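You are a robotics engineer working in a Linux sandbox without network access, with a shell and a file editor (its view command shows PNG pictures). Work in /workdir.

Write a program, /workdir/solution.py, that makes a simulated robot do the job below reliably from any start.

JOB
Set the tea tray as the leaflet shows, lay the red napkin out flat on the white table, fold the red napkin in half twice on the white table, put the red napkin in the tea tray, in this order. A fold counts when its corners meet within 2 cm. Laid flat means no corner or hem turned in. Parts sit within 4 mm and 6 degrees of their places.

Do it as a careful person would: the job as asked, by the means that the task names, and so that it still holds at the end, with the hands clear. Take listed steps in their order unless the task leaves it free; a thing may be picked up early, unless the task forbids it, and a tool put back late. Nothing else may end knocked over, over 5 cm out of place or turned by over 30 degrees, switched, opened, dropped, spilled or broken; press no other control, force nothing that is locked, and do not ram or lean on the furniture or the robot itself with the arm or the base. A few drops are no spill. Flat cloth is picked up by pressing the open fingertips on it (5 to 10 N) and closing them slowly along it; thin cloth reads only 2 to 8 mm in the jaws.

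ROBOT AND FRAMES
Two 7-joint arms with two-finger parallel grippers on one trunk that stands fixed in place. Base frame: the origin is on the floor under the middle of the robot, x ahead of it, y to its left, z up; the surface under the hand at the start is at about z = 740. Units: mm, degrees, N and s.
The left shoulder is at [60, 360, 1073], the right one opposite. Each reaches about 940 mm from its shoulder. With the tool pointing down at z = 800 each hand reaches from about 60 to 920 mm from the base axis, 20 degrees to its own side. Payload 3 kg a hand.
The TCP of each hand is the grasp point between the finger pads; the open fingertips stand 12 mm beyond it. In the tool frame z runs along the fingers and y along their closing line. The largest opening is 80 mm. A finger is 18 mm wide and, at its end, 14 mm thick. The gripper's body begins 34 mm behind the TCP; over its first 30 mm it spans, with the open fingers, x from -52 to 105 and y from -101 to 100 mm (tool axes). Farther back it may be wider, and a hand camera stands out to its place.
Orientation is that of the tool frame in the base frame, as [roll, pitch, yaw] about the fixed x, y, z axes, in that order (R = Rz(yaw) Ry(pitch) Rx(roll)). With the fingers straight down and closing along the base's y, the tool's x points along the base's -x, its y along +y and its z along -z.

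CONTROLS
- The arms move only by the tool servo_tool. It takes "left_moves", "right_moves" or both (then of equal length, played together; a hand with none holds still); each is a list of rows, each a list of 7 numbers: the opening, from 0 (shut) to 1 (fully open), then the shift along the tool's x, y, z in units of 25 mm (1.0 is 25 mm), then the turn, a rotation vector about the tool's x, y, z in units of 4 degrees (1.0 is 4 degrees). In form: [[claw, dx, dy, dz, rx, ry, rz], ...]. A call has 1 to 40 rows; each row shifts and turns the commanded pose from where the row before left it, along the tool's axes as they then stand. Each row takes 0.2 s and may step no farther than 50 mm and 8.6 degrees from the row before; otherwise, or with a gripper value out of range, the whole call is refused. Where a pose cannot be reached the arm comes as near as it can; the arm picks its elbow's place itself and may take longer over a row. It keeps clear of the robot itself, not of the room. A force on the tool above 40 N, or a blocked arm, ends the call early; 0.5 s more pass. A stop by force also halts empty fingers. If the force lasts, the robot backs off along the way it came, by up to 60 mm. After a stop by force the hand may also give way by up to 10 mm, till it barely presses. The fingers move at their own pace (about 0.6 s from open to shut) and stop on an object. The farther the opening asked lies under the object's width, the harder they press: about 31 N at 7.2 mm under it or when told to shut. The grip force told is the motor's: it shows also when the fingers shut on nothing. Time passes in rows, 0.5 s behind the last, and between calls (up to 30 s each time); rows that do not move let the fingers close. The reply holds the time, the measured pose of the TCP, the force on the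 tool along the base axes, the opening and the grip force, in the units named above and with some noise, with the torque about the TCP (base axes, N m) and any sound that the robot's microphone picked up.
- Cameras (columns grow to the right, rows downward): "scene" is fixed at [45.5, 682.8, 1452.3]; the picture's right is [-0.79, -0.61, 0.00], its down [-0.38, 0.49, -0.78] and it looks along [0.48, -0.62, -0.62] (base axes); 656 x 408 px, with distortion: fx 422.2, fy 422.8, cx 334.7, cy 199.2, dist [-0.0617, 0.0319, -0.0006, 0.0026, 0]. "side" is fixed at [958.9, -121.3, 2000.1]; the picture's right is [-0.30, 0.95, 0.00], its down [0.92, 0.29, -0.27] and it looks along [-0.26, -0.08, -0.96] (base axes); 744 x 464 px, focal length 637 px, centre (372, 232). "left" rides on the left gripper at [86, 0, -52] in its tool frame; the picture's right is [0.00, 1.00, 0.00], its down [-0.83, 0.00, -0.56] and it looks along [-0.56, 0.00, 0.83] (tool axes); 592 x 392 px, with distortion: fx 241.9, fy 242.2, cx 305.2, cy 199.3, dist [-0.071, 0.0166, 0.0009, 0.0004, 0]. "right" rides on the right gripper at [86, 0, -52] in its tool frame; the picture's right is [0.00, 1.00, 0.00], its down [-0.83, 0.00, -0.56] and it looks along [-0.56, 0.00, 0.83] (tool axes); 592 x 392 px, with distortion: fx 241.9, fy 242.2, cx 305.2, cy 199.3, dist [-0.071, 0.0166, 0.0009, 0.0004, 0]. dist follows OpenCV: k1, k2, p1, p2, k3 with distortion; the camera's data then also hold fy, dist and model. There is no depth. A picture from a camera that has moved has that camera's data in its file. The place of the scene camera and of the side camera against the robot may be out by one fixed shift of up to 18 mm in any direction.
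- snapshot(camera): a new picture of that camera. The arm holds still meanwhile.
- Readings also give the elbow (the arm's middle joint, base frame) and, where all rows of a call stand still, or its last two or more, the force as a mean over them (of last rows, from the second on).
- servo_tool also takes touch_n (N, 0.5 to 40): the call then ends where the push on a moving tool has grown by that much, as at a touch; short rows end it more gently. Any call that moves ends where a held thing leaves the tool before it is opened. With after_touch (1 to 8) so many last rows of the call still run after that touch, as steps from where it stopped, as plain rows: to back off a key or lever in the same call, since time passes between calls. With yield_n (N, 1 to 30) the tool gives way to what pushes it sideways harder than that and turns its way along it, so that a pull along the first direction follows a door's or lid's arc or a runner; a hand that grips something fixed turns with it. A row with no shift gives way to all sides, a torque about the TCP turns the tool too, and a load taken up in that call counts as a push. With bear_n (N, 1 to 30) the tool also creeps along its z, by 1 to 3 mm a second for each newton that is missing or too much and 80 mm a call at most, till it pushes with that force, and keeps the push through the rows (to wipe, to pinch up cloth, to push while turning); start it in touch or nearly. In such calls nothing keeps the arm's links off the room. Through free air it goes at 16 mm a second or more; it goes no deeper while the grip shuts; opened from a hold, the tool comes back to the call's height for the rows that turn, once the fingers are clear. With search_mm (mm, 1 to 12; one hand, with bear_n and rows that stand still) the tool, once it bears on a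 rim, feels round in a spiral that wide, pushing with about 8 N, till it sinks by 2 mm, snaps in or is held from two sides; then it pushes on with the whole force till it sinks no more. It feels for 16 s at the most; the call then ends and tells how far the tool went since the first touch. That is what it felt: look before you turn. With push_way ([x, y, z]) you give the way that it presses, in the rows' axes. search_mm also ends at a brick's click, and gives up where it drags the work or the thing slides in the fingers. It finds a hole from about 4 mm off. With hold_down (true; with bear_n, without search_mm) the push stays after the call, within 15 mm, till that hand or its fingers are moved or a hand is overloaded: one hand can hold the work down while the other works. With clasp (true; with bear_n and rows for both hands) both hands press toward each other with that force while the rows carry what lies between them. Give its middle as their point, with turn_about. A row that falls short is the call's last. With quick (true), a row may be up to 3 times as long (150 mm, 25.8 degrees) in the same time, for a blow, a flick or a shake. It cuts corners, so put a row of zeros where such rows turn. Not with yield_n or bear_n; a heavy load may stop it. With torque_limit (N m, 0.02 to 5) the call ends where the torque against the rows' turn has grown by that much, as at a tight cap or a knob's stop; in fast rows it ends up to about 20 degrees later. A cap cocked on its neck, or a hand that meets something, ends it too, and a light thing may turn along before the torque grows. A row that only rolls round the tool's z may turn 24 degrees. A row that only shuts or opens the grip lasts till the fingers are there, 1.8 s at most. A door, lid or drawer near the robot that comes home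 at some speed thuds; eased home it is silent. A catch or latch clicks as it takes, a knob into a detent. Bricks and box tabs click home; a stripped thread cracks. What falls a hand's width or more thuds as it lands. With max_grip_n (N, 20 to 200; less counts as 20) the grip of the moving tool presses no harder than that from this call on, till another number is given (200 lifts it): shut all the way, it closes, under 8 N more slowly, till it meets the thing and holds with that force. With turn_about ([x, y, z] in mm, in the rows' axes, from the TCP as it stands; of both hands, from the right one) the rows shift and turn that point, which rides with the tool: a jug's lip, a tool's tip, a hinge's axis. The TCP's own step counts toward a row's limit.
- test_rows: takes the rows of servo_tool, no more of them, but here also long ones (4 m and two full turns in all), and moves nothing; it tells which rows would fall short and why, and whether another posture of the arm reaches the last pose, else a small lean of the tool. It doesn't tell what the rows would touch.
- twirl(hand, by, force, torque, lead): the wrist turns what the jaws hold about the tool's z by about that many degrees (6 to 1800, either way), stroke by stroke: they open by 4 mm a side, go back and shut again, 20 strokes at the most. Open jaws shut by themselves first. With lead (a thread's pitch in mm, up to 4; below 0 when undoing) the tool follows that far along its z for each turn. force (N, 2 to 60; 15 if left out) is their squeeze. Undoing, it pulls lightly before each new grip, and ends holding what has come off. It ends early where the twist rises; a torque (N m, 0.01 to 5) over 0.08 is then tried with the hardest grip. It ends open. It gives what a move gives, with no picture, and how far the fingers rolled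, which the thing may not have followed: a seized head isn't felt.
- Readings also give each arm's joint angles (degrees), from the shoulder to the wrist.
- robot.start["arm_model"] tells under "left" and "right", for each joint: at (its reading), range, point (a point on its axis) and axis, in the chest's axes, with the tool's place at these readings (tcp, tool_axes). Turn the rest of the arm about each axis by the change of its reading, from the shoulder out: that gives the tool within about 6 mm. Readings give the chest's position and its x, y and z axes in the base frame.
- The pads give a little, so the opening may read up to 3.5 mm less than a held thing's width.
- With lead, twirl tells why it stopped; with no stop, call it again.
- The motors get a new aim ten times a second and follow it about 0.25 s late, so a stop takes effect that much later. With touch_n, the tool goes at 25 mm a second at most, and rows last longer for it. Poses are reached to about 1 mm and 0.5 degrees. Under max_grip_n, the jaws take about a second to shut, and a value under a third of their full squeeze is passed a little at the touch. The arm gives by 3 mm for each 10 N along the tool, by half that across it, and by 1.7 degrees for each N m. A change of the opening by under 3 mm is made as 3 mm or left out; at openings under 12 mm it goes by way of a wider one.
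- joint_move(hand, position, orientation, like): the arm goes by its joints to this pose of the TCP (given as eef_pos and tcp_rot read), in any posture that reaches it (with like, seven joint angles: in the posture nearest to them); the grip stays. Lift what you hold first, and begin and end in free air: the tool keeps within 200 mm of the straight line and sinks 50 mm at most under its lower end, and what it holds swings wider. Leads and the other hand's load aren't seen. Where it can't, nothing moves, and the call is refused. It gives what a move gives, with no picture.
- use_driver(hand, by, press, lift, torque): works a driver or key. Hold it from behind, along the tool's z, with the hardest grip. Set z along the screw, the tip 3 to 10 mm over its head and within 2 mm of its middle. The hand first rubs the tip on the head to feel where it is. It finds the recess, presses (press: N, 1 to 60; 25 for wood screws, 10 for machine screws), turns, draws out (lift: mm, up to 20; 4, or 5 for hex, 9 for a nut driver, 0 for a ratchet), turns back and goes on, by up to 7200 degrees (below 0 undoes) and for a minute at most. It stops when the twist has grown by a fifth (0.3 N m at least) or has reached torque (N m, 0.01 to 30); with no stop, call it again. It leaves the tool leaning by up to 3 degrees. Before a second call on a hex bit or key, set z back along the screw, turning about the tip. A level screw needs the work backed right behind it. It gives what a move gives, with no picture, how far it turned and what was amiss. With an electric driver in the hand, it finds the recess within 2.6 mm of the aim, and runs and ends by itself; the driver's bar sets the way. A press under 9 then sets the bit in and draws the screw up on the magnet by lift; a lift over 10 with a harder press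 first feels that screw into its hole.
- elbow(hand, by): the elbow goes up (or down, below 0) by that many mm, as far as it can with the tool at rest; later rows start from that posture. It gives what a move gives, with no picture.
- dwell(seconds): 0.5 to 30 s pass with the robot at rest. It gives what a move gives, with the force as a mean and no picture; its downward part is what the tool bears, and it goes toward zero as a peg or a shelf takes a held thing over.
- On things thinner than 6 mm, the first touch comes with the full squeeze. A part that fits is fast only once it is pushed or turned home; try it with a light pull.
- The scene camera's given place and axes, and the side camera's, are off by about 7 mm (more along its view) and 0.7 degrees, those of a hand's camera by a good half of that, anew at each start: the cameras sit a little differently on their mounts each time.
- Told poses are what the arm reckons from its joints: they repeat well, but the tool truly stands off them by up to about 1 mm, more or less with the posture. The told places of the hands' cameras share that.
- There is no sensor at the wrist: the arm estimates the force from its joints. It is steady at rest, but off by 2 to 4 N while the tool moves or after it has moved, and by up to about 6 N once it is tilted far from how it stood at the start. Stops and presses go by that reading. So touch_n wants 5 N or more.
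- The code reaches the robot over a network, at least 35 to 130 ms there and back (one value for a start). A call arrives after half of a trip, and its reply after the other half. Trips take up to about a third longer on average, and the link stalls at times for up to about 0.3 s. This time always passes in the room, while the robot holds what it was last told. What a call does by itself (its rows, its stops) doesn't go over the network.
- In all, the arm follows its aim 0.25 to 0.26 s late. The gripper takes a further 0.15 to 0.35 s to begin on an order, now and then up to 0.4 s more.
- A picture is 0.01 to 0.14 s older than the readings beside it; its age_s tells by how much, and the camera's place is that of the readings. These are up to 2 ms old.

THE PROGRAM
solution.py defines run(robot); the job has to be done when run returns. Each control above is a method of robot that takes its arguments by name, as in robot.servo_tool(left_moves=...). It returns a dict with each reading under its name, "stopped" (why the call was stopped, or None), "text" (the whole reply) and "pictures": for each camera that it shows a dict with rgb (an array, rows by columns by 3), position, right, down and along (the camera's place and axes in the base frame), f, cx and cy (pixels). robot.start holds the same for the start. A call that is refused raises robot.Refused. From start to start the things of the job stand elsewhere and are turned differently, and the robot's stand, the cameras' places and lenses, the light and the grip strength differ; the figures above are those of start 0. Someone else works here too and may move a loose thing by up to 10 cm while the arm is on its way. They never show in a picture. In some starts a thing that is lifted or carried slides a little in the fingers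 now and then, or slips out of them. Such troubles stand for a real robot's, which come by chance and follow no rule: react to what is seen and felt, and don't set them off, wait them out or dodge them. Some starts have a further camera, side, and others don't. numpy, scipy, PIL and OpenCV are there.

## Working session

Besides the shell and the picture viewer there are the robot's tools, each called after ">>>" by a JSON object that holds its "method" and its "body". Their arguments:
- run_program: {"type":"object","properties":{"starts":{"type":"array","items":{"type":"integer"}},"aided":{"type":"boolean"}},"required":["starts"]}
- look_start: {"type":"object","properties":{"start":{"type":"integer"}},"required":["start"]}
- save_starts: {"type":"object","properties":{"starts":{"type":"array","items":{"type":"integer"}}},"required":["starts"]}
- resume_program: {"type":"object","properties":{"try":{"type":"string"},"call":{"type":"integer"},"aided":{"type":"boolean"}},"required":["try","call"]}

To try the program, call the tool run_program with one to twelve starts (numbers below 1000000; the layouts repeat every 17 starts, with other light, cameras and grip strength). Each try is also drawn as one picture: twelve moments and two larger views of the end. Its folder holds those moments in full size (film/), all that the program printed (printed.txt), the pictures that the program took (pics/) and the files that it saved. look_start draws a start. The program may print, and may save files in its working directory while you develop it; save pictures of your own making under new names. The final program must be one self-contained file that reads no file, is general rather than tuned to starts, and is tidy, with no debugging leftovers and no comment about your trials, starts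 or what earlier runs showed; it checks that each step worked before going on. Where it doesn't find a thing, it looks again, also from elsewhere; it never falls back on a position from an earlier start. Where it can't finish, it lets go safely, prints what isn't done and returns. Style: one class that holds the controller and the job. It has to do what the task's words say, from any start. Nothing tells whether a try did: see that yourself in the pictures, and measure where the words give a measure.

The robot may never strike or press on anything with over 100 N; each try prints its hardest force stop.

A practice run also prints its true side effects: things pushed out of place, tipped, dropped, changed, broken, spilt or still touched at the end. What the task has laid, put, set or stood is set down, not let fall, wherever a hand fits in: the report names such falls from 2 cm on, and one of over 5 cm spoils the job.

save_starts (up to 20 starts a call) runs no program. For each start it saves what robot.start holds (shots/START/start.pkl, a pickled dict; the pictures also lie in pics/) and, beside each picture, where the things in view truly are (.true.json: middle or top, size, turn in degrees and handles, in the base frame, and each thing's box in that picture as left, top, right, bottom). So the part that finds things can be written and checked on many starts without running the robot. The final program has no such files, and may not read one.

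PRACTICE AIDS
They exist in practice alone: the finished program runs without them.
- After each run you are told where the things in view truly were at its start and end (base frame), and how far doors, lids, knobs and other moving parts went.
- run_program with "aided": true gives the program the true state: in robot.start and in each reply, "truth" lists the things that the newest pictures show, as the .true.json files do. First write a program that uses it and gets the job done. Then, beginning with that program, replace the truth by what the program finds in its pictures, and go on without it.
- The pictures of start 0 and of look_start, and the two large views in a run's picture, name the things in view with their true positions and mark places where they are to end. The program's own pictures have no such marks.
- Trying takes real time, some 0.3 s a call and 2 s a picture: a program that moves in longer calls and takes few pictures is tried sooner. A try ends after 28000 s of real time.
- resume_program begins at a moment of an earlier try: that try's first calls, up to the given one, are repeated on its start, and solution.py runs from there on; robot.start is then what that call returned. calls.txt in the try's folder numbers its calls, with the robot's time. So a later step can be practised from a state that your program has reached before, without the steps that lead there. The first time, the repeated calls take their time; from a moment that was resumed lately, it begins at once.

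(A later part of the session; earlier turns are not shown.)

```bash
cd /workdir; cat src/e_flat.py src/f_fold.py src/g_job.py
```

```text
    # ----------------------------------------------------- seeing the napkin

    def red_outline(self, view, around, z=TABLE + 1, reach=420.0):
        """Outline of the largest red patch on the plane at z, and whether all of it shows."""
        box = (around[0] - reach, around[0] + reach, around[1] - reach, around[1] + reach)
        score = self.plan(view, view["warm"] - 0.8 * view["yellow"], box, z, 1.5)
        red = cv2.morphologyEx((score > 0.27).astype(np.uint8), cv2.MORPH_OPEN, np.ones((3, 3)))
        patches = cv2.findContours(red, cv2.RETR_EXTERNAL, cv2.CHAIN_APPROX_NONE)[0]
        patch = max(patches, key=cv2.contourArea, default=None)
        if patch is None or cv2.contourArea(patch) < 800:
            return None, False
        cells = patch[:, 0, ::-1]
        unseen = cv2.dilate(np.isnan(score).astype(np.uint8), np.ones((5, 5)), borderValue=1)
        return cells * 1.5 + [box[0], box[2]], not unseen[cells[:, 0], cells[:, 1]].any()

    def shape(self, outline):
        """The rectangle that hugs an outline best, and how far the outline falls back from it."""
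        def gaps(yaw):
            local = outline @ axes(yaw).T
            return np.minimum(local - local.min(axis=0), local.max(axis=0) - local).min(axis=1)

        yaw = max(np.arange(-45, 45, 0.5), key=lambda a: np.exp(-gaps(a) / 5).sum())
        local = outline @ axes(yaw).T
        low, high = local.min(axis=0), local.max(axis=0)
        box = np.array([low, [low[0], high[1]], high, [high[0], low[1]]]) @ axes(yaw)
        outward = np.array([[-1, -1], [-1, 1], [1, 1], [1, -1]])
        return {"outline": outline, "yaw": yaw, "centre": box.mean(axis=0), "size": high - low,
                "gaps": gaps(yaw), "area": cv2.contourArea(outline.astype(np.float32)),
                "corners": outline[np.argmax(local @ outward.T, axis=0)]}

    def see_napkin(self, hand, around):
        """Look at the napkin from above, from other places too until all of it shows."""
        for attempt in range(5):
            self.fly(hand, at(around - [25, 0], TABLE + 335 + 25 * attempt), tool(0, 10), 1.0)
            outline, whole = self.red_outline(self.look(hand), around)
            if whole:
                return self.shape(outline)
            if outline is None:
                around = around + [(-120, 0), (120, -200), (0, 400), (0, -200), (0, 0)][attempt]
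            else:
                around = (outline.min(axis=0) + outline.max(axis=0)) / 2
        raise RuntimeError("the napkin cannot be found")

    # ------------------------------------------------------- laying it flat

    def work_spot(self):
        """Middle of the free part of the table beside the tray."""
        return np.array([self.near_edge + NAPKIN / 2 + 52,
                         (self.tray[1] + TRAY_HALF[1] + self.left_edge) / 2])

    def slide(self, hand, start, goal, spin):
        """Rest the open fingertips on the napkin and slide it over the table."""
        self.fly(hand, at(start, TOUCH + 25), tool(-spin / 2), 0.8)
        self.go(hand, (at(start, TOUCH + 4), None, None), rest=0)
        count = int(max(3, np.linalg.norm(goal - start) / 12, abs(spin) / 4))
        self.go(hand, (None, None, None), (at(goal, self.position(hand)[2]), tool(spin / 2), None),
                least=[5, count], rest=1, bear_n=5)
        self.go(hand, (at(self.position(hand), TOUCH + 50), None, None), rest=0)

    def turned_in(self, napkin, round_number):
        """The place on the outline where the cloth is turned in most and the way out, or None."""
        outline, gaps = napkin["outline"], gaussian_filter1d(napkin["gaps"], 6, mode="wrap")
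        lack = NAPKIN - napkin["size"]
        if gaps.max() > max(20, lack.max() / 2):
            i = int(gaps.argmax())
            along = unit(outline[(i + 20) % len(outline)] - outline[i - 20])
            out = np.array([along[1], -along[0]])
            return outline[i], out * np.sign(out @ (outline[i] - napkin["centre"]))
        if lack.max() < 20:
            return None
        k = int(lack.argmax())
        out = axes(napkin["yaw"])[k] * (1 if round_number // 3 % 2 else -1)
        aside = np.array([out[1], -out[0]]) * (round_number % 3 - 1) * 100
        aim = napkin["centre"] + out * napkin["size"][k] / 2 + aside
        return outline[np.linalg.norm(outline - aim, axis=1).argmin()], out

    def brush(self, spot, out):
        """Roll a fold outward with the fingertips just above the table."""
        far = np.linalg.norm(spot - SHOULDER["left"]) > 740
        yaw = wrap(heading(out), 180, -20)
        pose = tool(yaw, -12 * np.sign(axes(yaw)[0] @ (spot - SHOULDER["left"])) if far else 0)
        height = TOUCH + (5.5 if far else 4.0)
        start, end = spot - out * 45, spot + out * 20
        self.fly("left", at(start, height + 25), pose, 0.4)
        self.go("left", (at(start, height), None, None), (at(end, height), None, None),
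                (at(end + out * 8, height + 40), None, None), step=12, rest=0)

    def lay_flat(self, napkin):
        """Brush out whatever is turned in until the napkin is a full square on the work spot."""
        home = self.work_spot()
        for round_number in range(40):
            fold = self.turned_in(napkin, round_number)
            goal = home - (fold[1] * 20 if fold else 0)
            off = np.linalg.norm(napkin["centre"] - goal)
            if off > (45 if fold else 15) or abs(napkin["yaw"]) > (12 if fold else 4):
                self.slide("left", napkin["centre"], goal, -napkin["yaw"])
            elif fold:
                self.brush(*fold)
            else:
                return napkin
            napkin = self.see_napkin("left", home)
        raise RuntimeError("the napkin does not lie flat")


    def pat(self, hand, napkin, corners):
        """Pat down those corners that are within reach, so that none stands up."""
        for corner in corners:
            spot = at(corner + unit(napkin["centre"] - corner) * 8, TABLE)
            for tilt in (0, 12, -12, 25):
                pose = tool(0, tilt)
                low = spot - pose[:, 2] * (TOUCH - TABLE) + [0, 0, abs(tilt) / 6 + 5 * (len(corners) == 1)]
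                if self.strain(hand, low + [0, 0, 30], pose) == 0:
                    if self.fly(hand, low + [0, 0, 40], pose, 0.0):
                        self.go(hand, (low, None, None), (low + [0, 0, 40], None, None), step=10, rest=0)
                    break

    # --------------------------------------------------------------- folding

    def first_fold(self, napkin):
        """Pinch the middles of two opposite hems, lift, and lay the two halves down together."""
        along, across = axes(napkin["yaw"])
        near_right, near_left, far_left, far_right = napkin["corners"]
        grips = {"left": (near_left + far_left) / 2 - across * 20,
                 "right": (near_right + far_right) / 2 + across * 20}
        poses = {"left": tool(napkin["yaw"] - 90), "right": tool(napkin["yaw"] + 90)}

        def both(*points, claw=None, **options):
            return self.move({hand: [(at(grips[hand] + along * shift, TOUCH + height), poses[hand], claw)
                                     for shift, height in points] for hand in HANDS}, **options)

        for hand in HANDS:
            self.fly(hand, at(grips[hand], TOUCH + 35), poses[hand], 0.5)
        both((0, 7.5), rest=0)
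        self.move({hand: [(None, None, None), (None, None, 0.0)] for hand in HANDS},
                  least=[7, 6], rest=3, bear_n=7)
        both((0, 5), (0, 5), (0, 35), least=[1, 2, 4], rest=0)
        hang, ahead = NAPKIN / 2 - 15, max(0.0, 520 - napkin["centre"][0])
        if both((0, 60), (0, hang + 50), (35 + ahead, hang + 50), (35 + ahead, hang + 25), step=20):
            both((ahead + 20, hang), (ahead - 25, 0.72 * hang), (ahead - 0.8 * hang, 25),
                 (ahead - hang, 8), step=15)
        self.move({hand: [(None, None, 0.4), (None, None, None),
                          (self.position(hand) + [0, 0, 70], None, None)] for hand in HANDS},
                  least=[1, 2, 4], rest=0)

    def pad_pose(self, tip, way, lean, yaw, width=0.0):
        """Pose with the rear fingertip at tip and the hand leaning toward the level direction way."""
        leaning = turn(np.cross([0, 0, 1], at(way, 0)), lean)
        return tip + leaning @ at(way * width / 2, TOUCH - TABLE), leaning @ tool(yaw), width / 80

    def hang_over_edge(self, napkin, hand, y):
        """Give the napkin a quarter turn and slide it till its near end is past the table's edge."""
        depth = napkin["size"][1]
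        spot = np.array([self.near_edge + depth / 2 + 20, max(y, napkin["centre"][1])])
        self.slide(hand, napkin["centre"], spot, 90 - napkin["yaw"])
        for attempt in range(4):
            napkin = self.see_napkin(hand, spot)
            goal = np.array([self.near_edge - OVERHANG + (napkin["centre"] - self.end_of(napkin, -1))[0], y])
            if np.all(np.abs(napkin["centre"] - goal) < [4, 15]) and abs(napkin["yaw"]) < 2.5:
                return napkin
            self.slide(hand, napkin["centre"], goal, -napkin["yaw"])
            spot = goal
        raise RuntimeError("the napkin does not slide to the table's edge")

    def end_of(self, napkin, sign):
        """Middle of the napkin's far (sign 1) or near (sign -1) end."""
        along, across = frame = axes(napkin["yaw"])
        local = (napkin["outline"] - napkin["centre"]) @ frame.T * [sign, 1]
        hem = local[(local[:, 0] > 0) & (np.abs(local[:, 1]) < 30), 0]
        sides = local[np.abs(local[:, 0] - np.median(hem) + 25) < 15, 1]
        return napkin["centre"] + along * sign * np.median(hem) + across * (sides.min() + sides.max()) / 2

    def scoop(self, hand, end):
        """Raise the overhanging end with one pad and shut on its faces; gives the fingertips' place."""
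        ahead, yaw, lean, wide = np.array([1.0, 0.0]), 90 if hand == "right" else -90, -20, 76.0
        hinge, depth = self.near_edge + 9, turn("y", lean) @ [0, 0, 15]
        arc = [np.array([hinge - (hinge - end[0]) * np.cos(angle) + min(4, 2 + 4 * angle), end[1],
                         TABLE + 1 + (hinge - end[0]) * np.sin(angle)]) - depth
               for angle in np.radians(np.linspace(0, 55, 7))]

        def pose(tip, width=wide):
            return self.pad_pose(tip, ahead, lean, yaw, width)

        if not self.fly(hand, *pose(arc[0] + [-20, 0, 45]), clear=TABLE + 130):
            raise RuntimeError("the table's edge is out of reach")
        self.go(hand, pose(arc[0] + [-20, 0, -1]), pose(arc[0] + [-9, 0, -1]), step=12, rest=0)
        self.go(hand, *map(pose, arc), step=6, rest=1)
        widths, rise = np.linspace(wide, 0, 11), np.array([6.0, 0, 8])
        self.go(hand, *[pose(arc[-1] + rise * i / 12, widths[max(0, i - 2)])[:2] + (widths[min(i, 10)] / 80,)
                        for i in range(1, 13)], step=6)
        return arc[-1] + rise

    def let_down(self, hand, tip, way, yaw):
        """Lean forward, open the front finger away from the held hem so that it sinks flat, and rise."""
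        self.go(hand, self.pad_pose(tip + [0, 0, 2], way, 20, yaw), least=6)
        self.go(hand, (None, None, 0.2), rest=4)
        self.go(hand, self.pad_pose(tip + [0, 0, 10], way, 12, yaw, 56), least=6, rest=4)
        self.go(hand, self.pad_pose(tip + [0, 0, 70], way, 0, yaw, 56), least=3, rest=0)

    def second_fold(self, hand, strip):
        """Take the strip's near end at the table's edge and carry it over onto the far end.

        The strip is first drawn taut. Where its far end then lies tells how deep the hem is in the jaws.
        The hand leans back all the way, so that the free corners trail and are not tucked under.
        """
        ahead, yaw, along = np.array([1.0, 0.0]), 90 if hand == "right" else -90, axes(strip["yaw"])[0]
        near, far = self.end_of(strip, -1), self.end_of(strip, 1)
        start = self.scoop(hand, near) - at(along * 12, 0)
        self.go(hand, self.pad_pose(start, ahead, -20, yaw), step=4)

        def arch(goal, shares):
            heights = np.interp(shares, [0, 0.2, 0.65, 1], [start[2], TABLE + 65, TABLE + 65, TABLE + 24])
            leans = np.interp(shares, [0, 0.15, 0.7, 1], [-20, -25, -25, -14])
            return [self.pad_pose(at(start[:2] + (goal - start[:2]) * share, z), ahead, lean, yaw)
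                    for share, z, lean in zip(shares, heights, leans)]

        self.go(hand, *arch(far - along * 45, np.linspace(0, 0.6, 10)[1:]), step=20)
        outline = self.red_outline(self.look(hand), far)[0]
        local = np.empty((0, 2)) if outline is None else (outline - far) @ axes(strip["yaw"]).T
        hem = local[(np.abs(local[:, 0] + 18) < 28) & (np.abs(local[:, 1]) < 30), 0]
        drawn = -np.median(hem) if len(hem) > 20 else 16.0
        depth = drawn - (near - start[:2]) @ along
        self.dbg = (drawn, depth, len(hem))
        goal = far - along * (drawn + 31)
        self.dbg += (goal,)
        self.go(hand, *arch(goal, np.linspace(0.6, 1, 8)[1:]), step=20)
        self.let_down(hand, at(goal, TABLE + 14), ahead, yaw)

    def carry_to_tray(self, square):
        """Take all four layers at the table's edge and lay the napkin down on the tray's free part."""
        way, hang = np.array([0.0, 1.0]), NAPKIN / 2 - 20
        start = self.scoop("right", self.end_of(square, -1))
        goal = at(self.tray[:2] + [0, 48 + NAPKIN / 4 - 22], TRAY_FLOOR + 14)
        self.go("right", self.pad_pose(start + [30, 0, 70], np.array([1.0, 0.0]), -10, 90),
                self.pad_pose(at(start + [60, 0, 0], TABLE + hang + 45), way, 0, 90),
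                self.pad_pose(goal + [0, -hang - 25, hang + 25], way, 0, 0), step=15)
        self.go("right", *[self.pad_pose(goal + [0, -back * hang, up * hang], way, lean, 0)
                           for back, up, lean in ((1.1, 0.9, 0), (0.8, 0.65, 4), (0.2, 0.13, 10), (0, 0, 12))],
                step=12)
        self.let_down("right", goal, way, 0)

    # --------------------------------------------------------------- the job

    def set_tray(self):
        for name in PARTS:
            self.set_part(name)
        self.park("right")

    def survey_left(self):
        """Set the left camera true and measure the free part of the table with it."""
        view = self.look_from("left", (-90, 400), 335, 0, 15)
        self.calibrate("left", [((-60, 185), 200, 45, 20), ((-40, 190), 170, 90, 20),
                                ((-80, 120), 250, 105, 22)])
        self.left_edge = self.find_edge("left", view, (-100, 300), (0, 1))
        self.near_edge = self.find_edge("left", view, (-160, 350), (-1, 0))
```

```bash
cd /workdir; cat src/c_tray.py src/d_parts.py src/d_set.py
```

```text
    def edges(self, view, tint, points, outward, reach):
        """Near each point of an outline, where a tint falls off most sharply toward the outside.

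        Gives the pixels, the directions across and the sharpness, which is 0 out of sight.
        """
        uv = self.project(view, points)
        along = unit(self.project(view, points + np.cross([0, 0, 1], outward)) - uv)
        across = along[:, ::-1] * [-1, 1]
        steps = np.arange(-reach - 3, reach + 3.01, 0.25)
        spots = (uv[:, None] + steps[:, None] * across[:, None]).astype(np.float32)
        image = view["rgb"] @ np.float32(tint)
        values = sum(cv2.remap(image, spots + np.float32(k * along[:, None]), None, cv2.INTER_LINEAR)
                     for k in (-1, 0, 1)) / 3
        fall = -4 * gaussian_filter1d(values, 3, axis=1, order=1)
        rows, best = np.arange(len(uv)), 12 + fall[:, 12:-12].argmax(axis=1)
        before, peak, after = (fall[rows, best + k] for k in (-1, 0, 1))
        offset = steps[best] + np.clip((before - after) / (before - 2 * peak + after - 1e-9) / 8, -0.2, 0.2)
        found = self.in_sight(view, uv) & (peak >= before) & (peak >= after)
        return uv + offset[:, None] * across, across, peak * found

    # ------------------------------------------------ the tray and the table

    def on_tray(self, offset):
        return self.tray[:2] + np.asarray(offset, float) @ axes(self.tray[2])

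    def spot_tray(self, view):
        """Rough place and turn of the tray: a wooden oblong with a rim of something else, or None."""
        wood = (view["warm"] > 0.12) & (view["yellow"] > 0.8 * view["warm"] - 0.03) & (view["yellow"] < 0.9)
        seen = np.nan_to_num(self.plan(view, wood * 2.0 - 1, TABLE_BOX, TRAY_RIM, 4.0))
        cells = np.stack(np.meshgrid(*[np.arange(-260, 261, 4.0)] * 2, indexing="ij"), axis=-1)
        best, place = 0.9, None
        for yaw in range(-30, 31, 3):
            out = (np.abs(cells @ axes(yaw).T) - TRAY_HALF).max(axis=-1)
            inner, border = (out < 0) & (out > -40), (out > 0) & (out < 24)
            score = cv2.filter2D(seen, -1, np.float32(inner / inner.sum() - border / border.sum()),
                                 borderType=cv2.BORDER_CONSTANT)
            if score.max() > best:
                cell = np.array(np.unravel_index(score.argmax(), score.shape))
                best, place = score.max(), np.append(cell * 4.0 + TABLE_BOX[::2], yaw)
        return place

    def tray_rim(self, tray):
        """Points on the outside of the tray's rim, and the outward direction at each."""
        points, outward = [], []
        for k, sign in ((0, 1), (0, -1), (1, 1), (1, -1)):
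            for shift in np.arange(18 - TRAY_HALF[1 - k], TRAY_HALF[1 - k] - 17, 8.0):
                points.append(np.roll([sign * TRAY_HALF[k], shift], k))
                outward.append(np.roll([sign, 0.0], k))
        points, outward = np.array(points) @ axes(tray[2]) + tray[:2], np.array(outward) @ axes(tray[2])
        return np.insert(points, 2, TRAY_RIM, axis=1), np.insert(outward, 2, 0, axis=1)

    def fit_tray(self, views, move_tray=True, move_camera=False):
        """Fit the tray's place, the camera's mount, or both, to the rim; True if the rim fits."""
        hand = views[0]["hand"]
        start = np.concatenate([self.tray, self.mount[hand]])
        play = np.concatenate([np.full(3, 100 if move_tray else 1e-3),
                               np.repeat([3, 0.4], 3) if move_camera else np.full(6, 1e-3)])
        fit = start
        for reach in (14, 6, 3, 2):
            points, outward = self.tray_rim(fit[:3])
            found = []
            for view in views:
                pixels, across, sharpness = self.edges(view, (1, 0, -1), points, outward, reach)
                inside = np.sum((view["place"] - points) * outward, axis=1) < 0
                found.append((view, pixels, across, (sharpness > 0.025) & inside))

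            def misses(values):
                rim = self.tray_rim(values[:3])[0]
                return np.concatenate([
                    np.sum((self.project(view, rim, values[3:]) - pixels) * across, axis=1)[good]
                    for view, pixels, across, good in found] + [0.3 * (values - start) / play])

            fit = least_squares(misses, fit, loss="cauchy", f_scale=reach / 6).x
            self.mount[hand] = fit[3:]
        if np.sum(np.abs(misses(fit)[:-9]) < 0.7) < 40 * len(views):
            self.mount[hand] = start[3:]
            return False
        self.tray = fit[:3]
        return True

    def table_edge(self, view, inside, way):
        """Coordinate of the table's edge that lies from the point inside along an axis, or None."""
        way = np.array(way, float)
        aside = np.linspace(-150, 150, 31)[:, None] * np.abs(way[::-1])
        steps = np.arange(0, 400, 0.5)
        points = np.insert(inside + aside[:, None] + steps[:, None] * way, 2, TABLE, axis=2)
        light = self.sample(view, view["rgb"].min(axis=2), points)
        drop = np.median(np.nan_to_num(-gaussian_filter1d(light, 3, axis=1, order=1)), axis=0)
        return (inside + way * steps[drop.argmax()]) @ np.abs(way) if drop.max() > 0.008 else None
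    def look_from(self, hand, offset, height, yaw, tilt):
        """A picture from a place over the tray."""
        self.fly(hand, at(self.on_tray(offset), TABLE + height), tool(yaw, tilt), 1.0, clear=TABLE + 150)
        return self.look(hand)

    def follow_tray(self, view):
        """Take the tray's place from a view if it has moved; False if the tray does not show."""
        before = self.tray
        if before is None or not self.fit_tray([view]):
            self.tray = self.spot_tray(view)
            if self.tray is None or not self.fit_tray([view]):
                self.tray = before
                return False
        if before is not None and np.all(np.abs(self.tray - before) < [1.5, 1.5, 0.5]):
            self.tray = before
        return True

    def find_tray(self):
        """Look over the table from high up until the tray shows."""
        for x, y, yaw in ((560, -200, 0), (620, -320, 0), (480, -100, 0), (600, 0, -20), (500, -400, 20)):
            self.fly("right", np.array([x, y, TABLE + 360]), tool(yaw, 22), 1.0, clear=TABLE + 200)
            if self.follow_tray(self.look("right")):
                return
        raise RuntimeError("the tray cannot be found")

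    def calibrate(self, hand, poses):
        """Set a hand's camera true on the tray's rim; gives the views that were taken for it."""
        for attempt in range(3):
            views = [self.look_from(hand, *pose) for pose in poses]
            if self.fit_tray(views, move_tray=hand == "right", move_camera=True):
                return views
            self.park(hand)
            self.find_tray()
            self.park("right")
        raise RuntimeError("the tray's rim does not show clearly")

    def find_edge(self, hand, view, offset, way):
        """The table's edge, from a place beside the tray outward; looks closer if it does not show."""
        for step in range(4):
            edge = self.table_edge(view, self.on_tray(offset), way)
            if edge is not None:
                return edge
            view = self.look_from(hand, np.array(offset) + np.array(way) * 60 * step, 280, 0, 20)
        raise RuntimeError("the table's edge cannot be found")

    def survey(self):
        """Find the tray, the table's edges and the parts."""
        self.park("left")
        self.find_tray()
        views = self.calibrate("right", [((-20, -100), 170, -60, 15), ((-10, -70), 180, 0, 25),
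                                         ((-10, -60), 180, 90, 20), ((-130, -140), 240, 0, 20),
                                         ((-130, 120), 240, 0, 20)])
        self.wall = self.find_edge("right", views[3], (0, -230), (0, -1))
        self.near_edge = self.find_edge("right", views[4], (-160, 120), (-1, 0))
        self.note_parts(views[3:])


    # ------------------------------------------------------ seeing the parts

    def silhouette(self, view, name, foot):
        """Points on the outline of an upright part, from its foot, and the outward direction at each."""
        radii, heights = np.array(PARTS[name]["profile"], float).T
        levels = np.union1d(heights, np.arange(0, heights[-1], 4.0))
        radii = np.interp(levels, heights, radii)
        angles = np.radians(np.arange(0, 360, 4.0))
        outward = np.tile(np.stack([np.cos(angles), np.sin(angles), 0 * angles], axis=1), (len(levels), 1))
        points = outward * np.repeat(radii, len(angles))[:, None]
        points[:, 2] = np.repeat(levels, len(angles))
        rays = self.camera(view)[0] - foot - points
        passing = points[:, None, :2] + (rays[:, :2] / rays[:, 2:])[:, None] * (levels - points[:, 2:])[..., None]
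        free = (np.linalg.norm(passing, axis=2) - radii).min(axis=1) > -0.1
        points, outward = points[free], outward[free]
        apart = np.unique(np.round(self.project(view, points + foot) / 2), axis=0, return_index=True)[1]
        return points[apart], outward[apart]

    def likeness(self, view, name):
        """How well each pixel matches a part's colour: 1 fully, 0 not, -1 like a rival part."""
        warm, yellow = view["warm"], view["yellow"]
        blue = np.clip((-warm - yellow - 0.1) / 0.2, 0, 1)
        ochre = np.clip((yellow - 1.8 * warm) / 0.1, 0, 1) * (warm > 0.06) * (yellow > 0.2)
        if name == "tea glass":
            return np.clip((yellow - warm - 0.05) / 0.12, 0, 1) * (warm < 0.08) * (yellow > 0)
        if name == "tea infuser":
            grey = (np.abs(warm) < 0.15) & (np.abs(yellow - 0.1) < 0.25)
            light = view["rgb"].mean(axis=2)
            return np.clip((0.6 - light) / 0.35, 0, 1) * grey - np.maximum(blue, ochre) * (light > 0.2)
        return ochre if name == "milk jug" else blue

    def ground(self, point):
        """Height of the surface at a place, or None off the table's open part."""
        local = axes(self.tray[2]) @ (point[:2] - self.tray[:2])
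        if point[0] < self.near_edge or local[0] > TRAY_HALF[0] + 10 or point[1] < self.wall:
            return None
        return TRAY_FLOOR if np.all(np.abs(local) < TRAY_HALF) else TABLE

    def spot_part(self, view, name, around, reach):
        """Scores and feet of the places within reach at which the part's colour fills its outline best."""
        colour, (top_radius, height) = np.float32(self.likeness(view, name)), PARTS[name]["profile"][-1]
        for other, foot in self.feet.items():
            if other != name and (foot - view["place"]) @ view["axes"][2] > 80:
                outline = self.project(view, foot + self.silhouette(view, other, foot)[0])
                cv2.fillConvexPoly(colour, cv2.convexHull(np.int32(outline.round())), 0.0)
        shifts = np.stack(np.meshgrid(*[np.arange(-18, 19, 3.0)] * 2, [0.0]), axis=-1).reshape(-1, 1, 3)
        span = np.arange(-39 * (reach // 39), reach + 1, 39.0)
        spots = []
        for place in np.stack(np.meshgrid(around[0] + span, around[1] + span), axis=-1).reshape(-1, 2):
            if self.ground(place) is None:
                continue
            cell = at(place, self.ground(place))
            if np.sum(self.sample(view, colour, cell + 2 * shifts + [0, 0, height / 2]) > 0.5) < 3:
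                continue
            points, outward = self.silhouette(view, name, cell)
            wall, beside, mouth = (
                self.sample(view, colour, cell + shifts + offsets)
                for offsets in (points - 1.7 * outward, points + 3.5 * outward,
                                outward * top_radius * 0.6 + [0, 0, height]))
            wall, mouth = np.nan_to_num(wall).mean(axis=1), np.nan_to_num(mouth, nan=0.3).mean(axis=1)
            score = wall - 0.6 * mouth if name in ("sugar pot", "milk jug") else (wall + mouth) / 2
            score = score - np.nan_to_num(beside, nan=0.2).clip(0, 1).mean(axis=1)
            spots.append((score.max(), cell + shifts[score.argmax(), 0]))
        return sorted(spots, key=lambda spot: -spot[0])[:3]

    def fit_part(self, view, name, foot):
        """Fit an upright part's outline to the picture; gives its foot and the share that fits."""
        fit = np.append(foot[:2], 0.0)
        for reach in (6, 3, 2):
            points, outward = self.silhouette(view, name, at(fit, foot[2]))
            pixels, across, sharpness = self.edges(
                view, PARTS[name]["tint"], at(fit, foot[2]) + points, outward, reach)
            weight = np.clip(sharpness / 0.03, 0, 1)

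            def misses(values):
                uv = self.project(view, at(values, foot[2]) + points + values[2] * outward)
                return np.append(np.sum((uv - pixels) * across, axis=1) * weight, 1.5 * values[2])

            fit = least_squares(misses, fit, loss="cauchy", f_scale=reach / 4).x
        fitting = (np.abs(misses(fit)[:-1]) < weight) & (weight > 0.3)
        shown = self.in_sight(view, pixels).sum()
        return at(fit, foot[2]), fitting.sum() / max(shown, 0.7 * len(points))

    def find_part(self, views, name, around, reach):
        """The foot of a part that stands upright within reach of a place, or None."""
        best, found = 0.17, None
        for view in views:
            for score, foot in self.spot_part(view, name, around, reach):
                if score > best:
                    foot, share = self.fit_part(view, name, foot)
                    if share > 0.35 and score * share > best:
                        best, found = score * share, foot
        return found

    def note_parts(self, views, near_only=False):
        """Note where the loose parts stand in these views; gives the names of those that show."""
        shown = []
        for name in ("milk jug", "sugar pot", "sugar pot lid", "tea glass", "tea infuser"):
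            if name not in self.done and (name in self.feet or not near_only):
                around, reach = (self.feet[name], 160) if near_only else (self.tray, 520)
                foot = self.find_part(views, name, around, reach)
                if foot is not None:
                    self.feet[name] = foot
                    shown.append(name)
        return shown

    def search_part(self, name):
        """Look over the table from several places until a part shows."""
        self.feet.pop(name, None)
        for offset in ((-130, -140), (-130, 120), (-190, -260), (-190, 0), (-130, 260), (0, -130), (0, 100)):
            if name in self.note_parts([self.look_from("right", offset, 240, 0, 20)]):
                return
        raise RuntimeError(f"the {name} cannot be found standing")

    # ------------------------------------------------------ setting the tray

    def seat(self, name):
        """Where a part's foot belongs."""
        return at(self.on_tray([PARTS[name]["ring"], RING_ROW]), TABLE + PARTS[name]["seat"])

    def clearance(self, name, position, orientation):
        """Least distance from the open right hand to the wall and to the parts other than this one."""
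        angles = np.radians(np.arange(0, 360, 20))
        circle = np.stack([np.cos(angles), np.sin(angles), 0 * angles], axis=1)
        points = [[position[0] + x, self.wall, position[2] + 60] for x in range(-150, 151, 15)]
        for other, foot in self.feet.items():
            if other != name:
                points += [p for radius, z in PARTS[other]["profile"] for p in foot + circle * radius + [0, 0, z]]
        local = ((np.array(points) - position) @ orientation)[:, None]
        outside = np.maximum(HAND_BOXES[:, 0] - local, local - HAND_BOXES[:, 1])
        return (np.linalg.norm(outside.clip(0), axis=2) + outside.max(axis=2).clip(max=0)).min()

    def grip_angles(self, name):
        """The yaw and tilt at which the hand reaches a part and has room round it."""
        usual, position = PARTS[name]["tilt"], self.feet[name] + [0, 0, PARTS[name]["grip"]]

        def worth(angles):
            pose = tool(*angles)
            strain = max(self.strain("right", position + [0, 0, up], pose) for up in (0, 60))
            return (min(self.clearance(name, position, pose), 14) - strain / 2
                    - abs(angles[0]) / 20 - (angles[1] != usual) * (6 + angles[1] / 5))

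        return max(((yaw, tilt) for yaw in range(-120, 121, 15) for tilt in (usual, 14, 25)), key=worth)

    def hover(self, name):
        """Bring the open hand over a part, looking and following until it stands right below."""
        part = PARTS[name]
        for attempt in range(7):
            if name not in self.feet:
                self.search_part(name)
            foot, angles = self.feet[name], self.grip_angles(name)
            self.fly("right", foot + [0, 0, max(part["profile"][-1][1] + 45, 105)], tool(*angles),
                     min(1.0, (part["width"] + 30) / 80), clear=TABLE + 150)
            if name not in self.note_parts([self.look("right")], near_only=True):
                del self.feet[name]
            elif np.linalg.norm(self.feet[name] - foot) < 12:
                return angles
        raise RuntimeError(f"the {name} does not show clearly")

    def holds(self, name):
        return abs(self.opening("right") - PARTS[name]["width"] + 1) < 6

    def release(self, name):
        """Open the right hand and lift it clear of the parts."""
        self.held = None
        self.go("right", (None, None, min(1.0, (PARTS[name]["width"] + 24) / 80)), (None, None, None),
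                (at(self.position("right"), TABLE + 160), None, None), least=[2, 2, 4], step=30)

    def take(self, name, pose):
        """Grip the part that stands below the hand; True if the jaws hold it."""
        grip = self.feet[name] + [0, 0, PARTS[name]["grip"]]
        above = self.feet[name] + [0, 0, PARTS[name]["profile"][-1][1] + 20]
        if (self.go("right", (at(grip, self.position("right")[2]), None, None), (above, pose, None), rest=0)
                and self.go("right", (grip, pose, None), step=5, touch_n=8)
                and self.reached("right", grip, pose)):
            self.go("right", (None, None, 0.0), rest=1)
            self.held = name
        return self.held is not None and self.holds(name)

    def way_round(self, name, start, goal):
        """A place to pass on the way so that a part carried low keeps off the others, or None."""
        others = np.array([foot[:2] for other, foot in self.feet.items() if other != name]).reshape(-1, 2)
        room = np.minimum(80, np.linalg.norm(others - np.array([start, goal])[:, None], axis=2).min(axis=0) - 1)
        share = np.linspace(0, 1, 40)[:, None]
        places = [(start + goal) / 2] + [self.on_tray((x, y)) for x in range(-200, 61, 20)
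                                         for y in range(-320, 301, 20)]
        for via in sorted(places, key=lambda p: np.linalg.norm(p - start) + np.linalg.norm(p - goal)):
            path = np.concatenate([start + share * (via - start), via + share * (goal - via)])
            if np.all(np.linalg.norm(path[:, None] - others, axis=2) > room):
                return via
        return None

    def carry(self, name, goal, pose):
        """Carry the held part low over the table to a place; True if it is still in the hand."""
        start, height = self.position("right")[:2], CARRY + PARTS[name]["grip"]
        via = self.way_round(name, start, goal)
        if via is None:
            via, height = (start + goal) / 2, height + 80
        self.go("right", (at(start, height), None, None), step=12, rest=0)
        if self.holds(name):
            self.go("right", (at(via, height), pose, None), (at(goal, height), None, None), step=18)
        return self.holds(name)

    def lower(self, name, foot):
        """Lower the held part until it rests; gives how far it stays above the foot's height."""
        rest = foot + [0, 0, PARTS[name]["grip"]]
        self.go("right", (rest - [0, 0, 4], None, None), step=4, touch_n=6)
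        self.feet[name] = foot
        return self.position("right")[2] - rest[2]

    def put_in(self, name):
        """Bring the held part in from the side and lower it at its place; True if it went down."""
        part = PARTS[name]
        pose, entry = tool(self.tray[2], part["tilt"]), TABLE + part["entry"] + part["grip"]
        beside = self.on_tray([part["ring"] - 20, RING_ROW + 95])
        if not self.carry(name, beside, pose):
            return False
        self.follow_tray(self.look("right"))
        way = [(at(beside, entry), None, None), (at(self.seat(name), entry), pose, None)]
        if self.go("right", *way, step=15) and self.holds(name) and self.lower(name, self.seat(name)) < 12:
            return self.holds(name)
        self.go("right", (at(self.position("right"), entry), None, None), way[0], step=15)
        return False

    def set_aside(self, name, tilt):
        """Stand the held part on a free place of the tray, where it can be gripped anew."""
        def room(place):
            return min([np.linalg.norm(foot - place) for other, foot in self.feet.items() if other != name] + [150])

        place = max((at(self.on_tray((x, y)), TRAY_FLOOR) for y in (20, 70, 120) for x in (-30, 30, -80)), key=room)
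        if self.carry(name, place[:2], tool(0, tilt)):
            self.lower(name, place)

    def sits(self, name, view):
        """Whether a view shows a part at its place."""
        foot, share = self.fit_part(view, name, self.seat(name))
        return share > 0.3 and np.linalg.norm(foot - self.seat(name)) < 3.5

    def set_part(self, name):
        """Take a part to its place, again and again until it is seen to sit there."""
        for attempt in range(6):
            yaw, tilt = self.hover(name)
            placed = self.take(name, tool(yaw, tilt)) and tilt == PARTS[name]["tilt"] and self.put_in(name)
            if not placed and self.held and self.holds(name):
                self.set_aside(name, tilt)
            self.release(name)
            if placed:
                view = self.look("right")
                self.follow_tray(view)
                if self.sits(name, view):
                    self.done.append(name)
                    return
        raise RuntimeError(f"the {name} does not sit in its place")
```

```bash
cd /workdir; for f in hook nap_dev e21 e27 e28 e33 stretch st; do echo "#### $f"; cat dev/$f.py; done
```

```text
#### hook

import pickle, time
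LOG=open('log.txt','w')
def log(*a):
    LOG.write(' '.join(str(np.round(x,1).tolist()) if isinstance(x,(np.ndarray,np.floating)) else str(x) for x in a)+'\n'); LOG.flush()
GLASS={(531,30):0,(505,-33):1,(459,-109):2,(481,-27):3,(372,-89):4,(466,-47):5,(416,10):6,(322,116):7,(434,-35):8,(511,-114):9,(419,82):10,(480,73):11,(501,-24):12,(483,23):13,(481,67):14,(387,93):15,(406,2):16}
class Spy:
    def __init__(s,r): s.r=r; s.start=r.start; s.Refused=r.Refused; s.T={}; s.pics=[]; s.last=r.start; s.note(r.start); s.n=0; s.tag=''
    def note(s,r):
        for x in r.get('truth') or []: s.T[x['name']+('_top' if 'top' in x else '')]=x
    def __getattr__(s,k):
        def call(**kw):
            r=getattr(s.r,k)(**kw); s.n+=1
            import sys; f=sys._getframe(1); chain=[]
            while f and len(chain)<5: chain.append(f.f_code.co_name); f=f.f_back
            chain=[c for c in chain if c not in('move','go','look','fly','run','<module>','_run_code')]
            if k=='snapshot':
                s.note(r); s.pics.append((kw['camera'],'/'.join(chain)+s.tag,r,{a:b for a,b in s.last.items() if a!='pictures'}))
                with open('log.pks','ab') as o: pickle.dump(s.pics[-1],o)
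                log(f'  #{s.n} snap',kw['camera'],len(s.pics)-1,'/'.join(chain))
            elif k=='servo_tool':
                s.last=r
                for h in('left','right'):
                    if h+'_moves' in kw: log(f"  #{s.n} [{r['clock']:.0f}] {'/'.join(chain[:2])} {h} n={len(kw[h+'_moves'])} {r[h+'_eef_pos']} {r[h+'_tcp_rot']} F {r[h+'_contact_force']} open {r[h+'_opening']}",'STOP '+r['stopped'][:110] if r['stopped'] else '')
                ex=[l[:200] for l in r['text'].split('\n') if not l.startswith(('left_','right_','left joints','right joints','clock','chest','head','stop'))]
                if ex: log('     TEXT',ex)
            elif k in('joint_move','elbow'):
                s.last=r; h=kw['hand']; log(f"  #{s.n} [{r['clock']:.0f}] {k} {'/'.join(chain[:2])} {h} {r[h+'_eef_pos']} {r[h+'_tcp_rot']} J {r[h+'_joint angles']}",'STOP '+r['stopped'][:110] if r['stopped'] else '')
            return r
        return call
#### nap_dev
import json
class Dev(TeaJob):
    def aided(s): return bool(s.robot.T)
    def see_napkin(s,hand,around):
        n=super().see_napkin(hand,around); s.short(n); return n
    def short(s,n):
        x=''
        if 'red napkin' in s.robot.T:
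            t=s.robot.T['red napkin']; C=np.array(t['own_corners']); x=str(C[1,:2].astype(int))+' '.join('(%d,%d,%d)'%tuple(c) for c in (C-[*C[1,:2],740]))+f" top {t['top_z']} max {np.linalg.norm(C[:,None]-C,axis=2).max():.0f}"
        log('N',f"c{np.round(n['centre']-s.tray[:2])} yaw {n['yaw']} size {n['size'].round()} gap {n['gaps'].max():.0f} area {n['area']/310**2:.2f} |",x)
    def tf(s,name):
        t=s.robot.T.get(name); return np.array(t['centre'][:2]+[t['foot_top_z'][0]],float) if t else np.full(3,np.nan)
    def hover(s,name):
        p=super().hover(name); log('P hover',name,s.feet[name],'err',s.feet[name]-s.tf(name),p,'clear %.0f'%s.clearance(name,s.feet[name]+[0,0,PARTS[name]['grip']],tool(*p))); return p
    def take(s,name,p):
        r=super().take(name,p)
        if not r: log('P TAKE FAILED',name)
        return r
    def carry(s,name,*a):
        r=super().carry(name,*a)
        if not r: log('P CARRY FAILED',name)
        return r
    def set_aside(s,name,t): log('P ASIDE',name); return super().set_aside(name,t)
    def second_fold(s,hand,strip):
        s.C=[]; s.keep(); super().second_fold(hand,strip); s.keep(); log('F2 drawn %.1f depth %.1f n %d'%s.dbg[:3],'goal',s.dbg[3],'ends',s.end_of(strip,-1),s.end_of(strip,1))
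    def keep(s):
        if s.aided(): log('C',np.array(s.robot.T['red napkin']['own_corners'],int).tolist())
    def search_part(s,name): log('P SEARCH',name); return super().search_part(name)
    def lower(s,name,foot):
        r=super().lower(name,foot); s.low=r; return r
    def sits(s,name,view):
        foot,share=s.fit_part(view,name,s.seat(name)); r=super().sits(name,view); t=s.robot.T.get('tea tray')
        log('P sits',name,r,'low %.1f'%s.low,'off',(foot-s.seat(name))[:2],'share %.2f'%share,*(('true',s.tf(name)-[t['centre'][0]+PARTS[name]['ring'],t['centre'][1]-129,740+PARTS[name]['seat']],s.robot.T[name]['tilt']) if t and name in s.robot.T else ())); return r
    def note(s,tag):
        t=s.robot.T.get('tea tray')
        log('S',tag,s.robot.n,'tray',s.tray,t and t['centre'],'edges',np.array([s.near_edge or np.nan,s.left_edge or np.nan,s.wall])-s.tray[[0,1,1]],'mount',s.mount['right'],s.mount['left'])
        pickle.dump({k:v for k,v in s.__dict__.items() if k not in('robot','state')},open(f'state_{s.robot.n}.pk','wb'))
    def restore(s,*paths):
        s.robot.snapshot(camera='scene'); t=np.array(s.robot.T["white table_top"]["top"][:2])-[50,93]
        D=min((pickle.load(open('/workdir/runs/'+p+'.pk','rb')) for p in paths),key=lambda d:np.linalg.norm(d['tray'][:2]-t))
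        s.__dict__.update(D); s.claw={h:min(1,s.opening(h)/80) for h in HANDS}
    def auto(s,run,tag):
        import glob
        s.robot.snapshot(camera='scene'); here=np.array([s.position(h) for h in HANDS]); best=None
        t=np.array(s.robot.T["white table_top"]["top"][:2])-[50,93]; clock=s.robot.start['clock']
        for d in glob.glob(f'/workdir/runs/{run:03d}_*'):
            for l in open(d+'/log.txt'):
                if l.startswith('S '+tag):
                    k=int(l.split(' tray')[0].split()[-1]); D=pickle.load(open(f'{d}/state_{k}.pk','rb'))
                    e=np.linalg.norm(D['tray'][:2]-t)+abs(json.load(open(glob.glob(d+'/pics/*scene.json')[0]))['f']-s.fx())*100
                    if best is None or e<best[0]: best=(e,D,d)
        s.__dict__.update(best[1]); s.claw={h:min(1,s.opening(h)/80) for h in HANDS}; log('S restored',best[2][-8:],best[0])
    def fx(s): return s.robot.pics[0][2]['pictures']['scene']['f']
    def now(s,tag,cam='scene'):
        s.robot.snapshot(camera=cam); t=s.robot.T['red napkin']; C=np.array(t['own_corners']); log('C',tag,C.astype(int).tolist(),t['top_z'],'max %.0f'%np.linalg.norm(C[:,None]-C,axis=2).max()); return C
def counter():
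    import os
    for i in range(1000):
        try: os.close(os.open(f'/workdir/dev/cnt/{i}',os.O_CREAT|os.O_EXCL)); return i
        except FileExistsError: pass
#### e21
def run(robot):
    s=Dev(Spy(robot))
    try:
        s.survey(); s.note('survey'); s.set_tray(); s.note('set'); s.survey_left(); s.note('left')
        n=s.lay_flat(s.see_napkin('left',s.work_spot())); s.pat('left',n,n['corners']); s.note('flat'); n=s.see_napkin('left',s.work_spot())
        s.first_fold(n); s.park('right'); s.note('fold1'); n=s.see_napkin('left',s.work_spot())
        y=s.tray[1]+285; hand='right' if np.linalg.norm([s.near_edge+297,y]-SHOULDER['right'])<760 else 'left'
        if hand=='left': y=max(y,110)
        else: s.park('left')
        n=s.hang_over_edge(n,hand,y); s.note('edge '+hand)
        s.second_fold(hand,n); n=s.see_napkin(hand,n['centre']+[70,0]); s.note('fold2')
        n=s.hang_over_edge(n,hand,y); s.park('left'); s.note('edge')
        s.carry_to_tray(n); n=s.see_napkin('right',s.tray[:2]+[-20,48]); s.park('right')
    except RuntimeError as e: log('S FAILED',e)
#### e27
class X(Dev):
    def tip_over_edge(self, napkin, hand, y, over):
        spot = np.array([self.near_edge + 125, y + 25])
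        self.slide(hand, napkin["centre"], spot, 135 - napkin["yaw"])
        for attempt in range(4):
            napkin = self.see_napkin(hand, spot)
            tip = napkin["outline"][napkin["outline"][:, 0].argmin()]; yaw=wrap(napkin["yaw"]-45,90)
            goal = np.array([self.near_edge - over + (napkin["centre"] - tip)[0], y+10])
            if np.all(np.abs(napkin["centre"] - goal) < [4, 15]) and abs(yaw) < 4:
                return napkin, tip
            self.slide(hand, napkin["centre"], goal, -yaw)
            spot = goal
        raise RuntimeError("the napkin does not slide to the table's edge")
    def carry2(self, tip):
        back, way, hang = np.array([-1.0, 0.0]), unit([-1.0, 1.0]), 195.0
        start = self.scoop("right", tip); self.now('scooped','right'); log('T open',self.opening('right'),start)
        goal = at(self.tray[:2] + [0, 55] + way*(113-35), TRAY_FLOOR + 14); w=at(way,0)
        self.go("right", self.pad_pose(start + [30, 0, 70], back, 10, 90),
                self.pad_pose(at(start + [90, 0, 0], TABLE + hang + 55), back, 0, 90),
                self.pad_pose(goal - w*(hang+15)+ [0, 0, hang + 30], way, 0, 45), step=15)
        self.now('hang')
        P=[self.pad_pose(goal - w*b*hang + [0, 0, up * hang], way, lean, 45) for b, up, lean in ((1.0, 0.9, 0), (0.75, 0.65, 4),(0.45, 0.37, 8), (0.2, 0.13, 10), (0, 0, 12))]
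        self.go("right", *P[:3], step=12); self.now('half'); self.go("right", *P[3:], step=12); self.now('down')
        self.let_down("right", goal, way, 45)
def run(robot):
    s=X(Spy(robot)); s.auto(50,'fold2' ); k=counter()
    hand='left' if s.position('left')[1]<500 else 'right'; y=s.position(hand)[1]
    n=s.see_napkin(hand,s.position(hand)[:2]+[25,0]); y=n['centre'][1]
    n,tip=s.tip_over_edge(n,hand,y,28); s.park('left'); s.note('tip'); s.carry2(tip); s.see_napkin('right',s.tray[:2]+[-20,48])
#### e28
def run(robot):
    s=Dev(Spy(robot)); s.auto(53,'tip' ); k=counter()
    n=s.see_napkin('right',s.tray[:2]+[-20,48]); c=n['corners'][1]; out=unit(c-n['centre']); z=TOUCH+7
    def side(): s.fly('right',at(c+out*-20+[-30,0],TABLE+90),tool(0,10),1.0); s.look('right'); s.short(n)
    side()
    s.fly('right',at(c-out*12,z+45),tool(45),0.0); s.go('right',(at(c-out*12,z+4),None,None),step=10,rest=3); s.now('pressed','right'); s.go('right',(at(c-out*12,z+45),None,None),step=10); side()
    s.fly('right',at(c-out*70,z+45),tool(45),0.0); s.go('right',(at(c-out*70,z+5),None,None),(at(c+out*0,z+5),None,None),(at(c+out*5,z+45),None,None),step=10); side()
#### e33
class X(Dev):
    def stretch(self, napkin):
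        """Press near two opposite hems with both hands and draw them apart, which opens pleats."""
        along, across = axes(napkin["yaw"])
        local = (napkin["outline"] - napkin["centre"]) @ axes(napkin["yaw"]).T
        lanes = {shift: local[np.abs(local[:, 0] - shift) < 10, 1] for shift in (-90, 0, 50)}
        shift = min(lanes, key=lambda shift: np.ptp(lanes[shift]))
        slack = (NAPKIN + 3 - np.ptp(lanes[shift])) / 2 + 4
        sides = {"left": (1, lanes[shift].max()), "right": (-1, lanes[shift].min())}
        def spot(hand, out): return napkin["centre"] + along * shift + across * (sides[hand][1] + sides[hand][0] * (out - 25))
        for hand in HANDS:
            self.fly(hand, at(spot(hand, 0), TOUCH + 30), tool(napkin["yaw"] - 90 * sides[hand][0]), 0.8)
        self.move({hand: [(at(spot(hand, 0), TOUCH + 5), None, None)] for hand in HANDS}, rest=0)
        self.move({hand: [(None, None, None), (at(spot(hand, slack), self.position(hand)[2]), None, None)] for hand in HANDS}, least=[6,5], step=6, rest=1, bear_n=4)
        log('T stretch',shift,slack,self.state['left_contact_force'],self.state['right_contact_force'],self.state['stopped'])
        self.move({hand: [(self.position(hand) + [0, 0, 50], None, None)] for hand in HANDS}, rest=0)
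        self.park("right")
    def corners(s,cam='scene'):
        s.robot.snapshot(camera=cam); return np.array(s.robot.T['red napkin']['own_corners'])
    def trial(self, wide, inset, off, force=7, rows=6):
        home=self.work_spot()
        for i in range(3):
            C=self.corners()[:,:2]; sides=np.array([np.linalg.norm(C[i]-C[i-1]) for i in range(4)])
            across=unit(C[1]+C[2]-C[0]-C[3]); along=np.array([across[1],-across[0]]); yaw=heading(along)
            if min(sides)>299 and abs(yaw)<8 and np.linalg.norm(C.mean(0)-home)<30: break
            log('T relay',sides); self.park('right'); n=TeaJob.see_napkin(self,'left',home)
            if min(sides)<=299:
                self.slide('left',n['centre'],home,90-yaw); n=TeaJob.see_napkin(self,'left',home); self.stretch(n); C=self.corners()[:,:2]; yaw=heading(C[1]+C[2]-C[0]-C[3])%360-90
            self.slide('left',C.mean(0),home,-yaw)
        else: raise RuntimeError('x')
        grips = {"left": (C[1]+C[2]) / 2 - across * inset+along*off, "right": (C[0]+C[3]) / 2 + across * inset+along*off}
        poses = {"left": tool(yaw - 90), "right": tool(yaw + 90)}
        def both(*points, claw=None, **options):
            return self.move({hand: [(at(grips[hand] + along * shift, TOUCH + height), poses[hand], claw) for shift, height in points] for hand in HANDS}, **options)
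        for hand in HANDS:
            if np.linalg.norm(self.position(hand)[:2]-grips[hand])>60: self.fly(hand, at(grips[hand], TOUCH + 35), poses[hand], wide/80)
        both((0,35),(0, 7.5), claw=wide/80,rest=2)
        self.move({hand: [(None, None, None), (None, None, 0.0)] for hand in HANDS}, least=[7, rows], rest=3, bear_n=force)
        both((0, 5), (0, 5), (0, 35), least=[1, 2, 4], rest=2)
        self.robot.tag=f' w{wide} i{inset} o{off}'
        self.robot.snapshot(camera='left'); D=self.corners('right')
        self.robot.tag=''
        d=lambda i,h: abs((D[i,:2]-grips[h])@along)
        log('T',wide,inset,off,'L %.0f %.0f %.1f R %.0f %.0f %.1f'%(d(1,'left')-d(2,'left')+2*off,d(1,'left')+d(2,'left'),self.opening('left'),d(0,'right')-d(3,'right')+2*off,d(0,'right')+d(3,'right'),self.opening('right')),'sides %.0f %.0f'%(np.linalg.norm(C[1]-C[2]),np.linalg.norm(C[0]-C[3])))
        both((0,5),step=6,rest=0)
        self.move({hand: [(None, None, None), (None, None, 0.3),(None, None, 0.9)] for hand in HANDS}, least=[4, 3,6], rest=2, bear_n=6)
        both((0,35),rest=0)
import itertools
def run(robot):
    s=X(Spy(robot)); k=counter()
    combos=list(itertools.product((36,44),(5,20,27),(-4,0,4))); np.random.RandomState(k//2).shuffle(combos)
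    try:
        s.survey(); s.set_part('tea glass'); s.park('right'); s.survey_left()
        n=s.lay_flat(s.see_napkin('left',s.work_spot())); s.pat('left',n,n['corners']); s.note('flat'); s.see_napkin('left',s.work_spot())
        for c in combos[k%2*9:][:9]: s.trial(*c)
    except RuntimeError as e: log('S FAILED',e)
#### stretch
class X(Dev):
    def stretch(self, napkin):
        """Press near two opposite hems with both hands and draw them apart, which opens pleats."""
        along, across = axes(napkin["yaw"])
        local = (napkin["outline"] - napkin["centre"]) @ axes(napkin["yaw"]).T
        lanes = {shift: local[np.abs(local[:, 0] - shift) < 10, 1] for shift in (-90, 0, 50)}
        shift = min(lanes, key=lambda shift: np.ptp(lanes[shift]))
        slack = (NAPKIN + 3 - np.ptp(lanes[shift])) / 2 + 4
        sides = {"left": (1, lanes[shift].max()), "right": (-1, lanes[shift].min())}
        def spot(hand, out): return napkin["centre"] + along * shift + across * (sides[hand][1] + sides[hand][0] * (out - 25))
        for hand in HANDS:
            self.fly(hand, at(spot(hand, 0), TOUCH + 30), tool(napkin["yaw"] - 90 * sides[hand][0]), 0.8)
        self.move({hand: [(at(spot(hand, 0), TOUCH + 5), None, None)] for hand in HANDS}, rest=0)
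        self.move({hand: [(None, None, None), (at(spot(hand, slack), self.position(hand)[2]), None, None)] for hand in HANDS}, least=[6,5], step=6, rest=1, bear_n=4)
        log('T stretch',shift,slack,self.state['left_contact_force'],self.state['right_contact_force'],self.state['stopped'])
        self.move({hand: [(self.position(hand) + [0, 0, 50], None, None)] for hand in HANDS}, rest=0)
        self.park("right")
#### st
import sys,glob,re
for d in sorted(glob.glob(f'/workdir/runs/{int(sys.argv[1]):03d}_*')):
    out=[];last=None;L=[l for l in open(d+'/log.txt') if re.match(r'(S|N|F2|P) ',l)]
    print(d[-7:], [l.strip()[2:30] for l in L if re.search('FAILED|ASIDE|SEARCH|sits.*False',l)])
    i=[k for k,l in enumerate(L) if l.startswith('S flat')]
    if not i: continue
    L=L[i[0]:]
    def f(l): return re.sub(r'.*size (\S+ \S+) gap (\d+).*\] ?(\(.*) top (\d+).* max (\d+)',r'\1 g\2 \3 t\4 m\5',l.strip())
    for k,l in enumerate(L):
        if l.startswith('S fold1'): print('  f1',l.split()[2],f(L[k+1]))
        if l.startswith('S edge') and len(sys.argv)>2: print('  ed',l.split()[2:4],f(L[k-1]))
        if l.startswith('S fold2'): print('  f2',l.split()[2],f(L[k-1]),L[k-2][3:24])
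    print('  end',f(L[-1]))
```

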